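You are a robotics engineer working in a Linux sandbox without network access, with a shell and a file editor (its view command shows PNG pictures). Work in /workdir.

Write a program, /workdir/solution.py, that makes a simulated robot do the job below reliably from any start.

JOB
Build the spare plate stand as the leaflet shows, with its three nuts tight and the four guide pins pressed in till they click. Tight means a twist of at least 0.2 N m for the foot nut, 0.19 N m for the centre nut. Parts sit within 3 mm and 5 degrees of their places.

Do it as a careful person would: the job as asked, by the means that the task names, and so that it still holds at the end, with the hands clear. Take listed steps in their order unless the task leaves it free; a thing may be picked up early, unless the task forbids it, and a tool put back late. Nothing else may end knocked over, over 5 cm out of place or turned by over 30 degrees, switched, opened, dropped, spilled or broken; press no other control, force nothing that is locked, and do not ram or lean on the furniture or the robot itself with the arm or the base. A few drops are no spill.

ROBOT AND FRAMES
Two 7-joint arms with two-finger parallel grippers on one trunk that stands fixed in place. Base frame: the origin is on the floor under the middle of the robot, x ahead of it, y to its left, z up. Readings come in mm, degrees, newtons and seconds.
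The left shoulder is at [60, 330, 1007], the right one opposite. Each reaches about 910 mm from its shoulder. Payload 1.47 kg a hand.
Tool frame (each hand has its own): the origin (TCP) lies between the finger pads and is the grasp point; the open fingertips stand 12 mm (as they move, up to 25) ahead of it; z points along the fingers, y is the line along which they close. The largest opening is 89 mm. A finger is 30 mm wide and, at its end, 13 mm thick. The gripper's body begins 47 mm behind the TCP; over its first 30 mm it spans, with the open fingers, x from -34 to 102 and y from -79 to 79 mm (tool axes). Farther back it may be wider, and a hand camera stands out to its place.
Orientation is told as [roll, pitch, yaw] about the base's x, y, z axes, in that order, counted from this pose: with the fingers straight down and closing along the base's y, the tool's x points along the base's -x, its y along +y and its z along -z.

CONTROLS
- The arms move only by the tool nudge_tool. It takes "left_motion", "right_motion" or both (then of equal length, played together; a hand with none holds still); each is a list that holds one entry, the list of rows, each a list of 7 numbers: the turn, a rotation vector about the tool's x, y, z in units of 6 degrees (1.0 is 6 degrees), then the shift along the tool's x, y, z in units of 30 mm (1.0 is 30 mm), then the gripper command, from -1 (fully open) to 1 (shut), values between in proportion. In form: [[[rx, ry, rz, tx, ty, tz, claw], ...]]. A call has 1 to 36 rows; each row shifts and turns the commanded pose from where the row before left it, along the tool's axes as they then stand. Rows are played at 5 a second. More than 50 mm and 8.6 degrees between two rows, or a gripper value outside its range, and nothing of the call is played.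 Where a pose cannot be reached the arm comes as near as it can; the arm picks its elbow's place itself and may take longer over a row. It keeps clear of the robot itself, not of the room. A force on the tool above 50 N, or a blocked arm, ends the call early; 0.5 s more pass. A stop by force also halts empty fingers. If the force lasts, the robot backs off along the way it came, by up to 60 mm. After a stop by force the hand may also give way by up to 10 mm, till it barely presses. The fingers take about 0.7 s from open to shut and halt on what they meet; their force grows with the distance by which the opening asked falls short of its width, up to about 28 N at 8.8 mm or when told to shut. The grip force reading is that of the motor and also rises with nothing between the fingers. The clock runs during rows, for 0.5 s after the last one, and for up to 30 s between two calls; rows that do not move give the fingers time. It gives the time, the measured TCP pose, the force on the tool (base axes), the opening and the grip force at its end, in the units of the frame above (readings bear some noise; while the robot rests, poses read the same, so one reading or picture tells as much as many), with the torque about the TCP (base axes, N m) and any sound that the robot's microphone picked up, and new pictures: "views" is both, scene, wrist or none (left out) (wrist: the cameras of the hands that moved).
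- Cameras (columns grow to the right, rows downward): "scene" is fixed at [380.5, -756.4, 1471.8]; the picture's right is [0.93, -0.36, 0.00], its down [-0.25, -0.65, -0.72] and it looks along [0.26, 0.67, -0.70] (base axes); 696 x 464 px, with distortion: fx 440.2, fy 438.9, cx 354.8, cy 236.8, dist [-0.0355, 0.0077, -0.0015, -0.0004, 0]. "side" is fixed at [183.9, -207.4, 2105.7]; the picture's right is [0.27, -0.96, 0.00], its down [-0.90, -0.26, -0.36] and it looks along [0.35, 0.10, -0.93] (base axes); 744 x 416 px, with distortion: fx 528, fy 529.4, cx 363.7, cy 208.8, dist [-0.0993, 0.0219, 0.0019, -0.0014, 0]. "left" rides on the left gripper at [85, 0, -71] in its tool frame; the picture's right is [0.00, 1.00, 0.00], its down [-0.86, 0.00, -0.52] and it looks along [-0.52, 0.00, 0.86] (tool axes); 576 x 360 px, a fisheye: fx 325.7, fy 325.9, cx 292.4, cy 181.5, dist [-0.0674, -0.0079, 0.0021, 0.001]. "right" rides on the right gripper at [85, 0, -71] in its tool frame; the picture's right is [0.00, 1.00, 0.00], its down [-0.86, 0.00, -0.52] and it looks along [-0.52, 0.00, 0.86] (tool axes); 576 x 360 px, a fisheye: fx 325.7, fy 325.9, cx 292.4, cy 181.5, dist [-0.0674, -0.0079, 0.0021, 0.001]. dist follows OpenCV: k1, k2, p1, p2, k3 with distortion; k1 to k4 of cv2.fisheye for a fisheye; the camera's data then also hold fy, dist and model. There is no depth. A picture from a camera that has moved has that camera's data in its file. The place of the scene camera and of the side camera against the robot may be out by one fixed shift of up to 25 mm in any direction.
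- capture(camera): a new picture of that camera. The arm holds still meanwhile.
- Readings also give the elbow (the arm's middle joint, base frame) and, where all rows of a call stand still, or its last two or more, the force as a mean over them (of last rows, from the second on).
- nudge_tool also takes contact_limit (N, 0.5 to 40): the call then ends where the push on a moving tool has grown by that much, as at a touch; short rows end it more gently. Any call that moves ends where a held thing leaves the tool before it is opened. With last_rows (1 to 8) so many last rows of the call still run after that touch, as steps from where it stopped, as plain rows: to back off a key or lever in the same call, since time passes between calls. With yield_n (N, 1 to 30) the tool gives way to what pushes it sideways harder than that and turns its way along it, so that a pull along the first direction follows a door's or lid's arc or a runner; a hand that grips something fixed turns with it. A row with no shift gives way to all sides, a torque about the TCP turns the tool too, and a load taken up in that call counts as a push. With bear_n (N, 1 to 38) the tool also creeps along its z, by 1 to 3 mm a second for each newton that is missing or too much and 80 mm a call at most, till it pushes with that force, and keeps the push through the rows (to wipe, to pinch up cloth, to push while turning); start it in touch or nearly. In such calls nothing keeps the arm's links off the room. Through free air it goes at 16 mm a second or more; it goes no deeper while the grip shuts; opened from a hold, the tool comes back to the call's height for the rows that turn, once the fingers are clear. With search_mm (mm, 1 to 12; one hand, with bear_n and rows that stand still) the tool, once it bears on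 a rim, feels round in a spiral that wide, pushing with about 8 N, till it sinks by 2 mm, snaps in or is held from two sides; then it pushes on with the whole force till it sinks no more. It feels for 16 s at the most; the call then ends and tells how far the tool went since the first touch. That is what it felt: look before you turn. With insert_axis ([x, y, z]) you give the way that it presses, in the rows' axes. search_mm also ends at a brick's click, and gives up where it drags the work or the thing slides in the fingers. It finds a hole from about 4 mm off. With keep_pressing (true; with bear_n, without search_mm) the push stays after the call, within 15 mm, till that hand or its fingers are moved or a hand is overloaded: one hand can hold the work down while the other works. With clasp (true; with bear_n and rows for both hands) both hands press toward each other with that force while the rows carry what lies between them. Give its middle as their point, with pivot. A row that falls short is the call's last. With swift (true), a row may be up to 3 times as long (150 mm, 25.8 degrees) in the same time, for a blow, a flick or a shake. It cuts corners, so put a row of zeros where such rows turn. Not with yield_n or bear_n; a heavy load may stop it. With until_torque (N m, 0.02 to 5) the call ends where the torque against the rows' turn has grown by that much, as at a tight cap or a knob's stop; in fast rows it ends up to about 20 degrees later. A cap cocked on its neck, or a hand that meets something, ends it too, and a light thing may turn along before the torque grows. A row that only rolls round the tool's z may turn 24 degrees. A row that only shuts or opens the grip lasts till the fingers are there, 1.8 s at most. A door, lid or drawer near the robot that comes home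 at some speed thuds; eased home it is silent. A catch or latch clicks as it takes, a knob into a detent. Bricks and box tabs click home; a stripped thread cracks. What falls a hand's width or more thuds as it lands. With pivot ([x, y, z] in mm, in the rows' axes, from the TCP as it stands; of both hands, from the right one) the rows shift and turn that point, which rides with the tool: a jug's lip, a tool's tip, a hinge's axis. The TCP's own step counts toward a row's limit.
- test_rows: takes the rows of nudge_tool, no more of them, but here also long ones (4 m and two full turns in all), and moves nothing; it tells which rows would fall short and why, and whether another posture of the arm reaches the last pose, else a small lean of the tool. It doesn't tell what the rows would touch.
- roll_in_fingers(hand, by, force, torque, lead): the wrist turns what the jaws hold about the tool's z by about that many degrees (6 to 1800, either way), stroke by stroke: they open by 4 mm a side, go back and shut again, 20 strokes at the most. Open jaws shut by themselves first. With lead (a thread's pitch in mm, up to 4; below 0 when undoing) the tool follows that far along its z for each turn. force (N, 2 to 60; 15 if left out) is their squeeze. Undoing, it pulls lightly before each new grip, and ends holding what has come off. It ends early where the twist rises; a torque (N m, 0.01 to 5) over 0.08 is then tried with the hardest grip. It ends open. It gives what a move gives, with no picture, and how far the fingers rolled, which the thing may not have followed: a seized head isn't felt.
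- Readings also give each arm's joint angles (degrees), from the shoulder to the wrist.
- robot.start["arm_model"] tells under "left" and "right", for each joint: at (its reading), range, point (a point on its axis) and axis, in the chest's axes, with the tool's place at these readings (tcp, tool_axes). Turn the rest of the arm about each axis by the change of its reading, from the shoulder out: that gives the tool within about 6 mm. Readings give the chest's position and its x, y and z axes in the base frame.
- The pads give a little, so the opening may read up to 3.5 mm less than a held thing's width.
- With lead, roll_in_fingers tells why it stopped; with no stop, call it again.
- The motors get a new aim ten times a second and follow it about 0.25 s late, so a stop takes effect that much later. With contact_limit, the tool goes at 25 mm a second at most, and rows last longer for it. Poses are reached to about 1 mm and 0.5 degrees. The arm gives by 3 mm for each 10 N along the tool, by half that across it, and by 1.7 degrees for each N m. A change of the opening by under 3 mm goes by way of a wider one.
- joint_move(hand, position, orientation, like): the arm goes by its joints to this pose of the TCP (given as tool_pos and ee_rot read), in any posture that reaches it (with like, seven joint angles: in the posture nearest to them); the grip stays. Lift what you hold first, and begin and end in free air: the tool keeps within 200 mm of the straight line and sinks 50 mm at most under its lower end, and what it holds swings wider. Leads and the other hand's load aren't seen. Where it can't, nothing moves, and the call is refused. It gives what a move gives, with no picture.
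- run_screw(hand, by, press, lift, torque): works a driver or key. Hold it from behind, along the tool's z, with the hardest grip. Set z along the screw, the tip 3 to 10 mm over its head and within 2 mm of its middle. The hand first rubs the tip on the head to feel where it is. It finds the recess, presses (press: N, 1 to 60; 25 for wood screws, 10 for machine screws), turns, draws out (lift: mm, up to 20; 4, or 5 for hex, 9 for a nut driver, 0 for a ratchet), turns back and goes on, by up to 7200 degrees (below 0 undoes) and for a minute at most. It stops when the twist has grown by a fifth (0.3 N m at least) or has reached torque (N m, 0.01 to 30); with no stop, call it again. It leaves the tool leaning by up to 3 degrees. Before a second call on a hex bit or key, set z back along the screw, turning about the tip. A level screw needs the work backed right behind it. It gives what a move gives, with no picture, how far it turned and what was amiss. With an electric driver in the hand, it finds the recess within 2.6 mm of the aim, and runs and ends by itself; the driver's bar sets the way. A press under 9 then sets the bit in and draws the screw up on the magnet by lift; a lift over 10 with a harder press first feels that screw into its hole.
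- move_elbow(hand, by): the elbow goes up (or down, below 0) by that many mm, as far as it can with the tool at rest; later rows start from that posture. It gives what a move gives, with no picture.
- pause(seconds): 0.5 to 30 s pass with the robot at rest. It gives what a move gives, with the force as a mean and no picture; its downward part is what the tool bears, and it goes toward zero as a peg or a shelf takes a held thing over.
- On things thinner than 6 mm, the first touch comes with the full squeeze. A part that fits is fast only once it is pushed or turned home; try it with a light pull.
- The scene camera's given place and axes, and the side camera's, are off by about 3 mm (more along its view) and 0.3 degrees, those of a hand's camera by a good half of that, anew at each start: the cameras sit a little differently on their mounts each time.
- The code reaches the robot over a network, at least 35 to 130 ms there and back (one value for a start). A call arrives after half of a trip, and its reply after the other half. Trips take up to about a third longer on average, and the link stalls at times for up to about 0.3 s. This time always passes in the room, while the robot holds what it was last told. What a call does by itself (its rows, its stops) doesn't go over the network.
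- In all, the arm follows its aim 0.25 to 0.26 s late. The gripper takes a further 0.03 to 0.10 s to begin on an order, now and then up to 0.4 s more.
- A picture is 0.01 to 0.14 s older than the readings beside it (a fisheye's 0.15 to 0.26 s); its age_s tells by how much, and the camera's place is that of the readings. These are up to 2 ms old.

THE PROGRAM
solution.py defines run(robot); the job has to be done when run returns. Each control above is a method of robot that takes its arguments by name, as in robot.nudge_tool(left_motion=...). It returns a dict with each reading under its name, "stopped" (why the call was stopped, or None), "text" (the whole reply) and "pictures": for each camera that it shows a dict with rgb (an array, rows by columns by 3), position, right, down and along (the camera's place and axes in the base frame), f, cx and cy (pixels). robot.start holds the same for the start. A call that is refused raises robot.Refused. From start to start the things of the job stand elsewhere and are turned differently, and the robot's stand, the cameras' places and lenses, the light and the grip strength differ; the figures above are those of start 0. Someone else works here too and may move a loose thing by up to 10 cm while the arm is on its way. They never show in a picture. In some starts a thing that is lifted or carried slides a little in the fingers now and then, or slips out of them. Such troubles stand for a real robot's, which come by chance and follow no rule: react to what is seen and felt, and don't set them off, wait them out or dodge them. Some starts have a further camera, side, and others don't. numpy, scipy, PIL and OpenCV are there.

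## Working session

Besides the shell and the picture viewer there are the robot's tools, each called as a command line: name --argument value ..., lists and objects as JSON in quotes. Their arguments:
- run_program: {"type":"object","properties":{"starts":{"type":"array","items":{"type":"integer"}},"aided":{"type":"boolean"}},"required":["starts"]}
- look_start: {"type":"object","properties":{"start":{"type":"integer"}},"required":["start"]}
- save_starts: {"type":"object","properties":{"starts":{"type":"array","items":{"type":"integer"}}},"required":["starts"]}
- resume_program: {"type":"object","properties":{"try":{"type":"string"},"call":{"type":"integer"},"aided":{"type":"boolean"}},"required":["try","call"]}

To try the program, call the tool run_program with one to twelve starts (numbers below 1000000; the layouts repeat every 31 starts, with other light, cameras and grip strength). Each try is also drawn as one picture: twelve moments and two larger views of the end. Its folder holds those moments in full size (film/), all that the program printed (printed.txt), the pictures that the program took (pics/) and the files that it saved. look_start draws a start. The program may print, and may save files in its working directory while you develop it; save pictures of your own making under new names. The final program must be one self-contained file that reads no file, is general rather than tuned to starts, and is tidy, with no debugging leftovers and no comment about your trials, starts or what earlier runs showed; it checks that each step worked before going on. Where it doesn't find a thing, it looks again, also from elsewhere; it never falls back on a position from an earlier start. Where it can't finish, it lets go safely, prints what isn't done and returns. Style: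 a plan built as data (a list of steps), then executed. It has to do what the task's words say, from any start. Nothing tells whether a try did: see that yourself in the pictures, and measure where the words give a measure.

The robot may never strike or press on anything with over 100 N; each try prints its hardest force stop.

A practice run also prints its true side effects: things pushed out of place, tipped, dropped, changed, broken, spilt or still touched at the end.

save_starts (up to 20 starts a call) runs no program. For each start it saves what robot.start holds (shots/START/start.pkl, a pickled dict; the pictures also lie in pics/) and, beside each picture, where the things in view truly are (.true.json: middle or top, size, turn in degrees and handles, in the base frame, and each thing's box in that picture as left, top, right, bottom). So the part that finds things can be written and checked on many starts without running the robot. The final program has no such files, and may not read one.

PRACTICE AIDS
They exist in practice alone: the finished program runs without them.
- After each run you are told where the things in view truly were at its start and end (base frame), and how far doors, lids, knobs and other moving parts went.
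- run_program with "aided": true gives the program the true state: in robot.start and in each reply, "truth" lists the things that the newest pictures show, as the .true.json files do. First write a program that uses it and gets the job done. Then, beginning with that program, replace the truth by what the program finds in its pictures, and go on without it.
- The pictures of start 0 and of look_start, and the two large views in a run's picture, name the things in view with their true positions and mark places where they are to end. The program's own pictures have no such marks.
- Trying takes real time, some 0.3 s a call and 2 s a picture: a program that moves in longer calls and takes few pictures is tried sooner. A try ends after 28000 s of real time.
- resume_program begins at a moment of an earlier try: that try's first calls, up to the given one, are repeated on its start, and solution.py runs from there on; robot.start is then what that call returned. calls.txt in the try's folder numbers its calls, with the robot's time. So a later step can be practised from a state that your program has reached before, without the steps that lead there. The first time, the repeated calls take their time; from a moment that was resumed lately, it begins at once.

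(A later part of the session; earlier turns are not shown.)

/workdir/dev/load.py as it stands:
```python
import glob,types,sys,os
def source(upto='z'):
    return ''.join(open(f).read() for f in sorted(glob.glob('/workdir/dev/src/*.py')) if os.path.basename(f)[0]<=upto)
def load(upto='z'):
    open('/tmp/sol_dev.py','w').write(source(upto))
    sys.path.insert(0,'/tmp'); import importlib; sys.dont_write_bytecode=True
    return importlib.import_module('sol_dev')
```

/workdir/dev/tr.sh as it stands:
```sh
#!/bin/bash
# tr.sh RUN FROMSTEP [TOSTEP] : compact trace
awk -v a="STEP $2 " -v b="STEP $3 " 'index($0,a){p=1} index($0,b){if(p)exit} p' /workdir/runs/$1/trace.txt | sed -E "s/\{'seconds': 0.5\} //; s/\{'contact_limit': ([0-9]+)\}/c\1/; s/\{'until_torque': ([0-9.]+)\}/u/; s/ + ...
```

run_program --starts '[62,63,64,65,66,67,68,70,71,72,73,76]' --aided true

```text
start 62: the program ran to its end; ended at 941 s after 588 calls; force stops 0; side effects: none; picture: runs/030_start62/film.png
truly, at the start (base frame, mm): stand column middle [800.0, 82.0, 808.0], turned 49.0 degrees; stand slide middle [525.0, 131.0, 785.0], turned 162.0 degrees; nest carrier middle [543.0, -315.0, 757.0], turned 159.0 degrees; nest rail middle [693.0, 254.0, 748.0], turned -101.0 degrees; nest rail middle [555.0, 330.0, 748.0], turned -107.0 degrees; foot nut middle [770.0, -44.0, 748.0], turned 28.0 degrees; foot nut middle [615.0, 274.0, 748.0], turned 13.0 degrees; centre nut middle [650.0, 119.0, 746.0], turned -31.0 degrees; guide pin middle [682.0, -344.0, 759.0], turned -19.0 degrees; guide pin middle [701.0, -195.0, 759.0], turned 42.0 degrees; guide pin middle [500.0, -471.0, 759.0], turned -7.0 degrees; guide pin middle [663.0, -381.0, 759.0], turned 179.0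 degrees; stand base middle [580.0, -75.0, 757.0], turned -90.0 degrees; wooden rest middle [572.0, -294.0, 746.0], turned -114.0 degrees
truly, at the end (base frame, mm): stand column middle [580.0, -76.0, 821.0], turned 90.0 degrees; stand slide middle [580.0, -76.0, 879.0], turned 90.0 degrees; nest carrier middle [580.0, -76.0, 911.0], turned -90.0 degrees; nest rail middle [549.0, -75.0, 921.0], turned -90.0 degrees; nest rail middle [610.0, -76.0, 921.0], turned 90.0 degrees; foot nut middle [580.0, 3.0, 773.0], turned -122.0 degrees; foot nut middle [580.0, -153.0, 773.0], turned 42.0 degrees; centre nut middle [580.0, -76.0, 925.0], turned -62.0 degrees; guide pin middle [631.0, -138.0, 925.0], turned -43.0 degrees; guide pin middle [530.0, -14.0, 925.0], turned -123.0 degrees; guide pin middle [529.0, -137.0, 925.0], turned 23.0 degrees; guide pin middle [630.0, -14.0, 925.0], turned -166.0 degrees; tin lid middle [480.0, 538.0, 757.0], turned -90.0 degrees; steriliser tin middle [480.0, 752.0, 758.0], turned -90.0 degrees
set the column on the base: the part slipped out of the left hand
lay rail 1: the part slipped out of the left hand
press in guide pin 2: the part slipped out of the right hand
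press in guide pin 4: the part slipped out of the right hand
The stand is built.
END call 588 t 940 real 1189 cpu 152

start 63: the program ran to its end; ended at 859 s after 510 calls; force stops 0; side effects: none; picture: runs/030_start63/film.png
truly, at the start (base frame, mm): stand column middle [688.0, 232.0, 808.0], turned -69.0 degrees; stand slide middle [860.0, 172.0, 785.0], turned -156.0 degrees; nest carrier middle [609.0, -315.0, 755.0], turned 91.0 degrees; nest rail middle [528.0, 136.0, 748.0], turned 82.0 degrees; nest rail middle [809.0, 50.0, 748.0], turned -4.0 degrees; foot nut middle [540.0, 347.0, 748.0], turned -166.0 degrees; foot nut middle [708.0, -79.0, 748.0], turned 150.0 degrees; centre nut middle [688.0, 6.0, 746.0], turned 108.0 degrees; guide pin middle [506.0, -435.0, 759.0], turned 67.0 degrees; guide pin middle [620.0, -580.0, 759.0], turned -121.0 degrees; guide pin middle [500.0, -395.0, 759.0], turned 17.0 degrees; guide pin middle [503.0, -495.0, 759.0], turned -142.0 degrees; wooden rest middle [556.0, -288.0, 746.0], turned -115.0 degrees; stand base middle [580.0, -75.0, 757.0], turned -90.0 degrees; parts holder middle [580.0, -480.0, 748.0], turned -90.0 degrees; leaflet middle [814.0, -339.0, 873.0], turned -93.0 degrees
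truly, at the end (base frame, mm): stand column middle [580.0, -74.0, 821.0], turned -90.0 degrees; stand slide middle [580.0, -74.0, 879.0], turned 90.0 degrees; nest carrier middle [580.0, -74.0, 911.0], turned -90.0 degrees; nest rail middle [550.0, -74.0, 921.0], turned 91.0 degrees; nest rail middle [611.0, -73.0, 921.0], turned -90.0 degrees; foot nut middle [580.0, -153.0, 773.0], turned -151.0 degrees; foot nut middle [580.0, 3.0, 773.0], turned -30.0 degrees; centre nut middle [581.0, -74.0, 925.0], turned -180.0 degrees; guide pin middle [631.0, -11.0, 925.0], turned 97.0 degrees; guide pin middle [630.0, -135.0, 925.0], turned -106.0 degrees; guide pin middle [529.0, -12.0, 925.0], turned 168.0 degrees; guide pin middle [530.0, -136.0, 925.0], turned -111.0 degrees; tin lid middle [480.0, 538.0, 757.0], turned -90.0 degrees; steriliser tin middle [480.0, 752.0, 758.0], turned -90.0 degrees
put on the centre nut: the part slipped out of the left hand
The stand is built.
END call 510 t 859 real 1055 cpu 104

start 64: the program ran to its end; ended at 651 s after 419 calls; force stops 0; side effects: none; picture: runs/030_start64/film.png
truly, at the start (base frame, mm): stand column middle [775.0, 385.0, 808.0], turned 82.0 degrees; stand slide middle [611.0, 322.0, 785.0], turned 55.0 degrees; nest carrier middle [557.0, -149.0, 760.0], turned -90.0 degrees; nest rail middle [555.0, 503.0, 748.0], turned -123.0 degrees; nest rail middle [693.0, 463.0, 748.0], turned -82.0 degrees; foot nut middle [637.0, 240.0, 748.0], turned -89.0 degrees; foot nut middle [806.0, 199.0, 748.0], turned -106.0 degrees; centre nut middle [533.0, 120.0, 746.0], turned 68.0 degrees; guide pin middle [725.0, -211.0, 759.0], turned -171.0 degrees; guide pin middle [729.0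, -403.0, 759.0], turned -52.0 degrees; guide pin middle [692.0, -230.0, 759.0], turned -114.0 degrees; guide pin middle [679.0, -109.0, 759.0], turned 175.0 degrees; wooden rest middle [590.0, -158.0, 746.0], turned -72.0 degrees; stand base middle [630.0, 75.0, 757.0], turned -90.0 degrees; parts holder middle [630.0, -330.0, 748.0], turned -90.0 degrees
truly, at the end (base frame, mm): stand column middle [630.0, 75.0, 821.0], turned -90.0 degrees; stand slide middle [631.0, 76.0, 879.0], turned -90.0 degrees; nest carrier middle [631.0, 76.0, 911.0], turned -90.0 degrees; nest rail middle [661.0, 76.0, 921.0], turned 90.0 degrees; nest rail middle [600.0, 75.0, 921.0], turned 90.0 degrees; foot nut middle [630.0, 153.0, 773.0], turned 46.0 degrees; foot nut middle [629.0, -3.0, 773.0], turned -45.0 degrees; centre nut middle [631.0, 76.0, 925.0], turned -69.0 degrees; guide pin middle [680.0, 138.0, 925.0], turned 174.0 degrees; guide pin middle [681.0, 14.0, 925.0], turned -56.0 degrees; guide pin middle [580.0, 13.0, 925.0], turned 52.0 degrees; guide pin middle [579.0, 137.0, 925.0], turned 145.0 degrees; tin lid middle [530.0, 688.0, 757.0], turned -90.0 degrees
put the slide in the column: the slide has slipped in the hand
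The stand is built.
END call 419 t 650 real 913 cpu 92

start 65: the program ran to its end; ended at 633 s after 397 calls; force stops 0; side effects: none; picture: runs/030_start65/film.png
truly, at the start (base frame, mm): stand column middle [754.0, 321.0, 808.0], turned -86.0 degrees; stand slide middle [778.0, 118.0, 785.0], turned -166.0 degrees; nest carrier middle [620.0, -215.0, 760.0], turned -90.0 degrees; nest rail middle [562.0, 378.0, 748.0], turned -41.0 degrees; nest rail middle [683.0, 348.0, 748.0], turned -89.0 degrees; foot nut middle [532.0, -7.0, 748.0], turned 56.0 degrees; foot nut middle [916.0, 255.0, 748.0], turned -74.0 degrees; centre nut middle [617.0, 229.0, 746.0], turned -43.0 degrees; guide pin middle [733.0, -94.0, 759.0], turned 65.0 degrees; guide pin middle [631.0, -475.0, 759.0], turned 140.0 degrees; guide pin middle [535.0, -267.0, 759.0], turned 160.0 degrees; guide pin middle [746.0, -286.0, 759.0], turned 28.0 degrees; wooden rest middle [620.0, -215.0, 746.0], turned -90.0 degrees; stand base middle [630.0, 25.0, 757.0], turned -90.0 degrees; tin lid middle [530.0, 638.0, 757.0], turned -90.0 degrees; parts holder middle [630.0, -380.0, 748.0], turned -90.0 degrees
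truly, at the end (base frame, mm): stand column middle [629.0, 25.0, 821.0], turned -90.0 degrees; stand slide middle [630.0, 26.0, 879.0], turned 90.0 degrees; nest carrier middle [630.0, 25.0, 911.0], turned -90.0 degrees; nest rail middle [660.0, 26.0, 921.0], turned -90.0 degrees; nest rail middle [599.0, 25.0, 921.0], turned 91.0 degrees; foot nut middle [630.0, 103.0, 773.0], turned -47.0 degrees; foot nut middle [630.0, -53.0, 773.0], turned -59.0 degrees; centre nut middle [630.0, 25.0, 925.0], turned -58.0 degrees; guide pin middle [579.0, 87.0, 925.0], turned -24.0 degrees; guide pin middle [681.0, -37.0, 925.0], turned 124.0 degrees; guide pin middle [580.0, -37.0, 925.0], turned -124.0 degrees; guide pin middle [680.0, 88.0, 925.0], turned 60.0 degrees; tin lid middle [530.0, 638.0, 757.0], turned -90.0 degrees
The stand is built.
END call 397 t 633 real 911 cpu 85

start 66: the program ran to its end; ended at 630 s after 437 calls; force stops 0; side effects: none; picture: runs/030_start66/film.png
truly, at the start (base frame, mm): stand column middle [746.0, 236.0, 808.0], turned -88.0 degrees; stand slide middle [917.0, 188.0, 785.0], turned 44.0 degrees; nest carrier middle [660.0, -248.0, 757.0], turned 146.0 degrees; nest rail middle [533.0, 251.0, 748.0], turned 103.0 degrees; nest rail middle [629.0, 227.0, 748.0], turned -145.0 degrees; foot nut middle [574.0, 148.0, 748.0], turned -177.0 degrees; foot nut middle [856.0, 20.0, 748.0], turned 143.0 degrees; centre nut middle [744.0, -440.0, 746.0], turned 120.0 degrees; guide pin middle [716.0, -515.0, 759.0], turned 43.0 degrees; guide pin middle [533.0, -136.0, 759.0], turned 54.0 degrees; guide pin middle [548.0, -413.0, 759.0], turned -16.0 degrees; guide pin middle [623.0, -527.0, 759.0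], turned -151.0 degrees; wooden rest middle [605.0, -251.0, 746.0], turned -105.0 degrees; stand base middle [630.0, -25.0, 757.0], turned -90.0 degrees; parts holder middle [630.0, -430.0, 748.0], turned -90.0 degrees
truly, at the end (base frame, mm): stand column middle [630.0, -24.0, 821.0], turned -90.0 degrees; stand slide middle [630.0, -24.0, 879.0], turned -90.0 degrees; nest carrier middle [630.0, -24.0, 911.0], turned -89.0 degrees; nest rail middle [660.0, -24.0, 921.0], turned 91.0 degrees; nest rail middle [599.0, -24.0, 921.0], turned 91.0 degrees; foot nut middle [630.0, 53.0, 773.0], turned -116.0 degrees; foot nut middle [630.0, -103.0, 773.0], turned -172.0 degrees; centre nut middle [630.0, -24.0, 925.0], turned 165.0 degrees; guide pin middle [681.0, -86.0, 925.0], turned 27.0 degrees; guide pin middle [579.0, 38.0, 925.0], turned 40.0 degrees; guide pin middle [679.0, 39.0, 925.0], turned -29.0 degrees; guide pin middle [580.0, -86.0, 925.0], turned -120.0 degrees; tin lid middle [530.0, 588.0, 757.0], turned -90.0 degrees
The stand is built.
END call 437 t 630 real 871 cpu 83

start 67: the program ran to its end; ended at 657 s after 424 calls; force stops 0; side effects: none; picture: runs/030_start67/film.png
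truly, at the start (base frame, mm): stand column middle [804.0, 144.0, 808.0], turned -78.0 degrees; stand slide middle [598.0, 270.0, 785.0], turned -107.0 degrees; nest carrier middle [620.0, -165.0, 760.0], turned -90.0 degrees; nest rail middle [580.0, 467.0, 748.0], turned 104.0 degrees; nest rail middle [662.0, 459.0, 748.0], turned -105.0 degrees; foot nut middle [660.0, 352.0, 748.0], turned -77.0 degrees; foot nut middle [516.0, 49.0, 748.0], turned -135.0 degrees; centre nut middle [713.0, 241.0, 746.0], turned 170.0 degrees; guide pin middle [724.0, -135.0, 759.0], turned 97.0 degrees; guide pin middle [700.0, -293.0, 759.0], turned -53.0 degrees; guide pin middle [556.0, -265.0, 759.0], turned -24.0 degrees; guide pin middle [605.0, -413.0, 759.0], turned 55.0 degrees; stand base middle [630.0, 75.0, 757.0], turned -90.0 degrees; wooden rest middle [620.0, -165.0, 746.0], turned -90.0 degrees
truly, at the end (base frame, mm): stand column middle [630.0, 75.0, 821.0], turned -91.0 degrees; stand slide middle [630.0, 75.0, 879.0], turned 89.0 degrees; nest carrier middle [630.0, 75.0, 911.0], turned -90.0 degrees; nest rail middle [661.0, 75.0, 921.0], turned -90.0 degrees; nest rail middle [600.0, 75.0, 921.0], turned 90.0 degrees; foot nut middle [630.0, -3.0, 773.0], turned 164.0 degrees; foot nut middle [630.0, 153.0, 773.0], turned 59.0 degrees; centre nut middle [630.0, 75.0, 925.0], turned 137.0 degrees; guide pin middle [580.0, 137.0, 925.0], turned 66.0 degrees; guide pin middle [580.0, 13.0, 925.0], turned 126.0 degrees; guide pin middle [680.0, 137.0, 925.0], turned 52.0 degrees; guide pin middle [681.0, 13.0, 925.0], turned 39.0 degrees
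The stand is built.
END call 424 t 657 real 910 cpu 86

start 68: the program ran to its end; ended at 624 s after 418 calls; force stops 0; side effects: none; picture: runs/030_start68/film.png
truly, at the start (base frame, mm): stand column middle [692.0, 344.0, 808.0], turned 79.0 degrees; stand slide middle [519.0, 277.0, 785.0], turned 91.0 degrees; nest carrier middle [520.0, -156.0, 760.0], turned -97.0 degrees; nest rail middle [465.0, 447.0, 748.0], turned 54.0 degrees; nest rail middle [600.0, 303.0, 748.0], turned 87.0 degrees; foot nut middle [645.0, 144.0, 748.0], turned -22.0 degrees; foot nut middle [431.0, 4.0, 748.0], turned 135.0 degrees; centre nut middle [728.0, 59.0, 746.0], turned -70.0 degrees; guide pin middle [609.0, -412.0, 759.0], turned -20.0 degrees; guide pin middle [624.0, -211.0, 759.0], turned 63.0 degrees; guide pin middle [553.0, -403.0, 759.0], turned 138.0 degrees; guide pin middle [435.0, -268.0, 759.0], turned -24.0 degrees; wooden rest middle [520.0, -156.0, 746.0], turned -97.0 degrees; stand base middle [530.0, 75.0, 757.0], turned -90.0 degrees; parts holder middle [530.0, -330.0, 748.0], turned -90.0 degrees; leaflet middle [784.0, -215.0, 873.0], turned -90.0 degrees
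truly, at the end (base frame, mm): stand column middle [529.0, 75.0, 821.0], turned -90.0 degrees; stand slide middle [529.0, 74.0, 879.0], turned 90.0 degrees; nest carrier middle [529.0, 74.0, 911.0], turned -90.0 degrees; nest rail middle [560.0, 75.0, 921.0], turned 90.0 degrees; nest rail middle [498.0, 74.0, 921.0], turned -90.0 degrees; foot nut middle [530.0, 153.0, 773.0], turned 39.0 degrees; foot nut middle [530.0, -3.0, 773.0], turned -150.0 degrees; centre nut middle [529.0, 74.0, 925.0], turned -85.0 degrees; guide pin middle [579.0, 13.0, 925.0], turned -21.0 degrees; guide pin middle [478.0, 136.0, 925.0], turned -161.0 degrees; guide pin middle [479.0, 12.0, 925.0], turned 4.0 degrees; guide pin middle [579.0, 137.0, 925.0], turned 64.0 degrees; tin lid middle [430.0, 688.0, 757.0], turned -90.0 degrees
The stand is built.
END call 418 t 624 real 895 cpu 80

start 70: the program ran to its end; ended at 607 s after 397 calls; force stops 0; side effects: none; picture: runs/030_start70/film.png
truly, at the start (base frame, mm): stand column middle [795.0, 130.0, 808.0], turned -77.0 degrees; stand slide middle [636.0, 116.0, 785.0], turned -22.0 degrees; nest carrier middle [577.0, -330.0, 757.0], turned 31.0 degrees; nest rail middle [506.0, 146.0, 748.0], turned 66.0 degrees; nest rail middle [603.0, 243.0, 748.0], turned -87.0 degrees; foot nut middle [698.0, -42.0, 748.0], turned 137.0 degrees; foot nut middle [436.0, -78.0, 748.0], turned -88.0 degrees; centre nut middle [626.0, -356.0, 746.0], turned 169.0 degrees; guide pin middle [450.0, -309.0, 759.0], turned 134.0 degrees; guide pin middle [452.0, -378.0, 759.0], turned -98.0 degrees; guide pin middle [639.0, -486.0, 759.0], turned -32.0 degrees; guide pin middle [446.0, -230.0, 759.0], turned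 44.0 degrees; wooden rest middle [517.0, -316.0, 746.0], turned -87.0 degrees; parts holder middle [530.0, -480.0, 748.0], turned -90.0 degrees; stand base middle [530.0, -75.0, 757.0], turned -90.0 degrees; leaflet middle [784.0, -365.0, 873.0], turned -90.0 degrees
truly, at the end (base frame, mm): stand column middle [530.0, -74.0, 821.0], turned -90.0 degrees; stand slide middle [530.0, -74.0, 879.0], turned -90.0 degrees; nest carrier middle [530.0, -74.0, 911.0], turned 90.0 degrees; nest rail middle [499.0, -74.0, 921.0], turned 91.0 degrees; nest rail middle [561.0, -74.0, 921.0], turned -90.0 degrees; foot nut middle [530.0, -153.0, 773.0], turned 137.0 degrees; foot nut middle [530.0, 3.0, 773.0], turned -177.0 degrees; centre nut middle [530.0, -74.0, 925.0], turned -163.0 degrees; guide pin middle [579.0, -12.0, 925.0], turned 149.0 degrees; guide pin middle [481.0, -136.0, 925.0], turned -83.0 degrees; guide pin middle [582.0, -137.0, 925.0], turned -42.0 degrees; guide pin middle [480.0, -13.0, 925.0], turned 74.0 degrees; tin lid middle [430.0, 538.0, 757.0], turned -90.0 degrees; steriliser tin middle [430.0, 752.0, 758.0], turned -90.0 degrees
The stand is built.
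END call 397 t 607 real 891 cpu 88

start 71: the program ran to its end; ended at 637 s after 413 calls; force stops 0; side effects: none; picture: runs/030_start71/film.png
truly, at the start (base frame, mm): stand column middle [654.0, 266.0, 808.0], turned -179.0 degrees; stand slide middle [447.0, 210.0, 785.0], turned 10.0 degrees; nest carrier middle [420.0, -215.0, 760.0], turned -90.0 degrees; nest rail middle [409.0, 407.0, 748.0], turned -95.0 degrees; nest rail middle [500.0, 406.0, 748.0], turned -80.0 degrees; foot nut middle [597.0, 123.0, 748.0], turned 103.0 degrees; foot nut middle [708.0, 125.0, 748.0], turned 129.0 degrees; centre nut middle [519.0, -166.0, 746.0], turned 2.0 degrees; guide pin middle [510.0, -368.0, 759.0], turned 96.0 degrees; guide pin middle [358.0, -333.0, 759.0], turned 111.0 degrees; guide pin middle [452.0, -490.0, 759.0], turned -34.0 degrees; guide pin middle [339.0, -191.0, 759.0], turned 105.0 degrees; stand base middle [430.0, 25.0, 757.0], turned -90.0 degrees; wooden rest middle [420.0, -215.0, 746.0], turned -90.0 degrees; leaflet middle [652.0, -170.0, 873.0], turned -88.0 degrees; parts holder middle [430.0, -380.0, 748.0], turned -90.0 degrees
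truly, at the end (base frame, mm): stand column middle [429.0, 26.0, 821.0], turned 90.0 degrees; stand slide middle [429.0, 26.0, 879.0], turned -90.0 degrees; nest carrier middle [429.0, 26.0, 911.0], turned -89.0 degrees; nest rail middle [399.0, 25.0, 921.0], turned 91.0 degrees; nest rail middle [460.0, 26.0, 921.0], turned -89.0 degrees; foot nut middle [430.0, 103.0, 773.0], turned 163.0 degrees; foot nut middle [430.0, -53.0, 773.0], turned -142.0 degrees; centre nut middle [429.0, 26.0, 925.0], turned 1.0 degrees; guide pin middle [380.0, -37.0, 925.0], turned -53.0 degrees; guide pin middle [478.0, 88.0, 925.0], turned 21.0 degrees; guide pin middle [480.0, -36.0, 925.0], turned -32.0 degrees; guide pin middle [378.0, 87.0, 925.0], turned -14.0 degrees; tin lid middle [330.0, 638.0, 757.0], turned -90.0 degrees; steriliser tin middle [330.0, 852.0, 758.0], turned -90.0 degrees
The stand is built.
END call 413 t 637 real 920 cpu 102

start 72: the program ran to its end; ended at 674 s after 445 calls; force stops 0; side effects: none; picture: runs/030_start72/film.png
truly, at the start (base frame, mm): stand column middle [702.0, 26.0, 808.0], turned 94.0 degrees; stand slide middle [468.0, 102.0, 785.0], turned 87.0 degrees; nest carrier middle [516.0, -309.0, 760.0], turned 104.0 degrees; nest rail middle [550.0, 242.0, 748.0], turned -171.0 degrees; nest rail middle [712.0, 249.0, 748.0], turned 155.0 degrees; foot nut middle [648.0, -154.0, 748.0], turned -123.0 degrees; foot nut middle [578.0, 79.0, 748.0], turned -18.0 degrees; centre nut middle [433.0, -155.0, 746.0], turned -178.0 degrees; guide pin middle [621.0, -366.0, 759.0], turned -148.0 degrees; guide pin middle [598.0, -502.0, 759.0], turned -10.0 degrees; guide pin middle [655.0, -233.0,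 759.0], turned -126.0 degrees; guide pin middle [464.0, -447.0, 759.0], turned -19.0 degrees; wooden rest middle [491.0, -303.0, 746.0], turned -102.0 degrees; stand base middle [530.0, -75.0, 757.0], turned -90.0 degrees; parts holder middle [530.0, -480.0, 748.0], turned -90.0 degrees; leaflet middle [784.0, -365.0, 873.0], turned -90.0 degrees
truly, at the end (base frame, mm): stand column middle [530.0, -74.0, 821.0], turned 90.0 degrees; stand slide middle [531.0, -74.0, 879.0], turned 90.0 degrees; nest carrier middle [531.0, -74.0, 911.0], turned -89.0 degrees; nest rail middle [500.0, -74.0, 921.0], turned 91.0 degrees; nest rail middle [562.0, -74.0, 921.0], turned 91.0 degrees; foot nut middle [530.0, -153.0, 773.0], turned 44.0 degrees; foot nut middle [530.0, 3.0, 773.0], turned 103.0 degrees; centre nut middle [531.0, -74.0, 925.0], turned -133.0 degrees; guide pin middle [580.0, -11.0, 925.0], turned -132.0 degrees; guide pin middle [582.0, -136.0, 925.0], turned -22.0 degrees; guide pin middle [480.0, -13.0, 925.0], turned -19.0 degrees; guide pin middle [482.0, -137.0, 925.0], turned 12.0 degrees; tin lid middle [430.0, 538.0, 757.0], turned -90.0 degrees; steriliser tin middle [430.0, 752.0, 758.0], turned -90.0 degrees
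The stand is built.
END call 445 t 674 real 919 cpu 92

start 73: the program ran to its end; ended at 597 s after 399 calls; force stops 0; side effects: none; picture: runs/030_start73/film.png
truly, at the start (base frame, mm): stand column middle [683.0, 257.0, 808.0], turned -88.0 degrees; stand slide middle [619.0, 70.0, 785.0], turned -138.0 degrees; nest carrier middle [516.0, -220.0, 756.0], turned -4.0 degrees; nest rail middle [432.0, 333.0, 748.0], turned -60.0 degrees; nest rail middle [550.0, 318.0, 748.0], turned 159.0 degrees; foot nut middle [762.0, -1.0, 748.0], turned -162.0 degrees; foot nut middle [526.0, 249.0, 748.0], turned 165.0 degrees; centre nut middle [440.0, 232.0, 746.0], turned 48.0 degrees; guide pin middle [527.0, -498.0, 759.0], turned 42.0 degrees; guide pin middle [571.0, -62.0, 759.0], turned -157.0 degrees; guide pin middle [383.0, -342.0, 759.0], turned 49.0 degrees; guide pin middle [393.0, -399.0, 759.0], turned -58.0 degrees; stand base middle [480.0, 25.0, 757.0], turned -90.0 degrees; wooden rest middle [493.0, -225.0, 746.0], turned -75.0 degrees; leaflet middle [734.0, -265.0, 873.0], turned -90.0 degrees
truly, at the end (base frame, mm): stand column middle [480.0, 25.0, 821.0], turned -90.0 degrees; stand slide middle [480.0, 25.0, 879.0], turned 90.0 degrees; nest carrier middle [480.0, 25.0, 911.0], turned 90.0 degrees; nest rail middle [449.0, 24.0, 921.0], turned 90.0 degrees; nest rail middle [511.0, 25.0, 921.0], turned 90.0 degrees; foot nut middle [480.0, -53.0, 773.0], turned 3.0 degrees; foot nut middle [480.0, 103.0, 773.0], turned -91.0 degrees; centre nut middle [480.0, 25.0, 925.0], turned 33.0 degrees; guide pin middle [530.0, -37.0, 925.0], turned 42.0 degrees; guide pin middle [429.0, 86.0, 925.0], turned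 -21.0 degrees; guide pin middle [529.0, 87.0, 925.0], turned 65.0 degrees; guide pin middle [429.0, -38.0, 925.0], turned 138.0 degrees; tin lid middle [380.0, 638.0, 757.0], turned -90.0 degrees
The stand is built.
END call 399 t 597 real 911 cpu 85

start 76: the program ran to its end; ended at 594 s after 389 calls; force stops 0; side effects: none; picture: runs/030_start76/film.png
truly, at the start (base frame, mm): stand column middle [734.0, 87.0, 808.0], turned -4.0 degrees; stand slide middle [574.0, 202.0, 785.0], turned 108.0 degrees; nest carrier middle [495.0, -324.0, 760.0], turned -85.0 degrees; nest rail middle [431.0, 143.0, 748.0], turned 106.0 degrees; nest rail middle [678.0, 340.0, 748.0], turned -2.0 degrees; foot nut middle [599.0, -306.0, 748.0], turned 14.0 degrees; foot nut middle [791.0, 197.0, 748.0], turned -79.0 degrees; centre nut middle [523.0, 102.0, 746.0], turned -154.0 degrees; guide pin middle [456.0, -539.0, 759.0], turned -127.0 degrees; guide pin middle [608.0, -468.0, 759.0], turned 89.0 degrees; guide pin middle [439.0, -199.0, 759.0], turned 62.0 degrees; guide pin middle [612.0, -378.0, 759.0], turned -98.0 degrees; wooden rest middle [495.0, -324.0, 746.0], turned -85.0 degrees; stand base middle [530.0, -75.0, 757.0], turned -90.0 degrees; parts holder middle [530.0, -480.0, 748.0], turned -90.0 degrees
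truly, at the end (base frame, mm): stand column middle [531.0, -75.0, 821.0], turned -90.0 degrees; stand slide middle [531.0, -75.0, 879.0], turned 90.0 degrees; nest carrier middle [531.0, -75.0, 911.0], turned -89.0 degrees; nest rail middle [500.0, -75.0, 921.0], turned 91.0 degrees; nest rail middle [562.0, -74.0, 921.0], turned -89.0 degrees; foot nut middle [530.0, 3.0, 773.0], turned 75.0 degrees; foot nut middle [530.0, -153.0, 773.0], turned 43.0 degrees; centre nut middle [531.0, -75.0, 925.0], turned -170.0 degrees; guide pin middle [581.0, -136.0, 925.0], turned -96.0 degrees; guide pin middle [482.0, -137.0, 925.0], turned 119.0 degrees; guide pin middle [480.0, -13.0, 925.0], turned 3.0 degrees; guide pin middle [580.0, -12.0, 925.0], turned -82.0 degrees; tin lid middle [430.0, 538.0, 757.0], turned -90.0 degrees; steriliser tin middle [430.0, 752.0, 758.0], turned -90.0 degrees
The stand is built.
END call 389 t 594 real 845 cpu 77
```

```bash
cd /workdir; for s in 62 63 64; do echo == $s; grep -v "^[0-9]" runs/030_start$s/trace.txt | grep "DROP\|plan \(tip\|stage\|twist\)\|^[a-z]\|discover \(exam\|search\|review\)" | cut -c1-190; done; grep -h "plan \(tip\|stage\|twist\)" runs/030_start{65,66,67,68,70,71,72,73,76}/trace.txt | cut -c1-170
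```

```text
== 62
set the column on the base: the part slipped out of the left hand
  [64 131] DROP column [681.39  -2.24 798.29  -0.08   0.27  70.91]
  [74 144] discover examine 3 ['column'] -> column [801.  75. 740.   0.   0.  48.] cpu 24.43
lay rail 1: the part slipped out of the left hand
  [289 482] DROP rail [649.8  186.84 967.01   0.1   -0.18  47.12]
  [299 494] discover examine 3 ['rail'] -> rail [697. 251. 740.   0.   0.  89.] cpu 0.63
press in guide pin 2: the part slipped out of the right hand
  [395 633] DROP guide pin [ 650.93 -153.58  965.88    0.06   -0.17   17.62]
  [405 646] discover examine 3 ['guide pin'] -> guide pin lying down [ 658. -277.  740.    0.    0. -166.] cpu 5.18
  [461 724] plan tip right guide pin lying down [ 658.25 -276.9   740.      0.      0.   -165.68] lean 55.0 cost 7.84 goal [534.21  82.59 759.3 ] cpu 1.06
press in guide pin 4: the part slipped out of the right hand
  [482 757] DROP guide pin lying down [533.9   83.21 762.75 -41.14 -89.61  -4.1 ]
  [496 783] discover examine 3 ['guide pin'] -> guide pin lying down [548.  68. 740.   0.   0. -46.] cpu 3.06
  [496 783] plan stage right guide pin lying down [547.67  67.96 740.     0.     0.   -46.25] lean 0.0 cost 5.51 goal [535.77 113.77 740.  ] cpu 12.0
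  [521 839] plan tip left guide pin lying down [ 536.19  113.63  740.      0.      0.   -150.07] lean -25.0 cost 4.43 goal [524.59  82.59 759.3 ] cpu 0.47
== 63
put on the centre nut: the part slipped out of the left hand
  [210 380] DROP centre nut [664.5   18.65 946.86   0.34   0.37   8.91]
  [220 396] discover examine 3 ['centre nut'] -> centre nut [635.  73. 740.   0.   0.   0.] cpu 9.52
  [223 414] plan tip left centre nut upside down [634.71  72.73 740.     0.     0.     0.  ] lean -25.0 cost 3.72 goal [587.77 103.52 758.8 ] cpu 1.22
  [246 446] plan stage left centre nut on its edge [ 592.68  113.04  740.     -0.      0.   -119.65] lean 0.0 cost 1.63 goal [590.84 108.84 740.  ] cpu 3.51
  [250 459] plan tip left centre nut on its edge [593.09 113.04 740.     0.     0.    60.58] lean -25.0 cost 4.46 goal [584.    97.31 752.15] cpu 0.32
  [253 463] plan stage left centre nut on its edge [ 593.23  112.52  740.      0.      0.   -119.62] lean 0.0 cost 1.63 goal [590.84 108.84 740.  ] cpu 2.14
  [275 493] plan tip right centre nut on its edge [592.9  107.81 740.     0.     0.   150.04] lean -32.0 cost 5.88 goal [601.49 102.   752.15] cpu 0.38
== 64
put the slide in the column: the slide has slipped in the hand
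  [129 212] plan twist left slide [916.22 187.43 740.     0.     0.    44.21] lean 65.0 cost 8.27 goal [916.22 187.43 740.  ] cpu 0.25
  [151 242] plan stage left slide [924.06 189.12 740.     0.     0.    12.27] lean 55.0 cost 6.68 goal [794.5  56.5 740. ] cpu 0.82
```

```bash
cd /workdir; python dev/mk.py quiet; W=170 dev/tr.sh 030_start62 476 484; W=170 dev/tr.sh 030_start63 243 256
```

```text
(no output)
```

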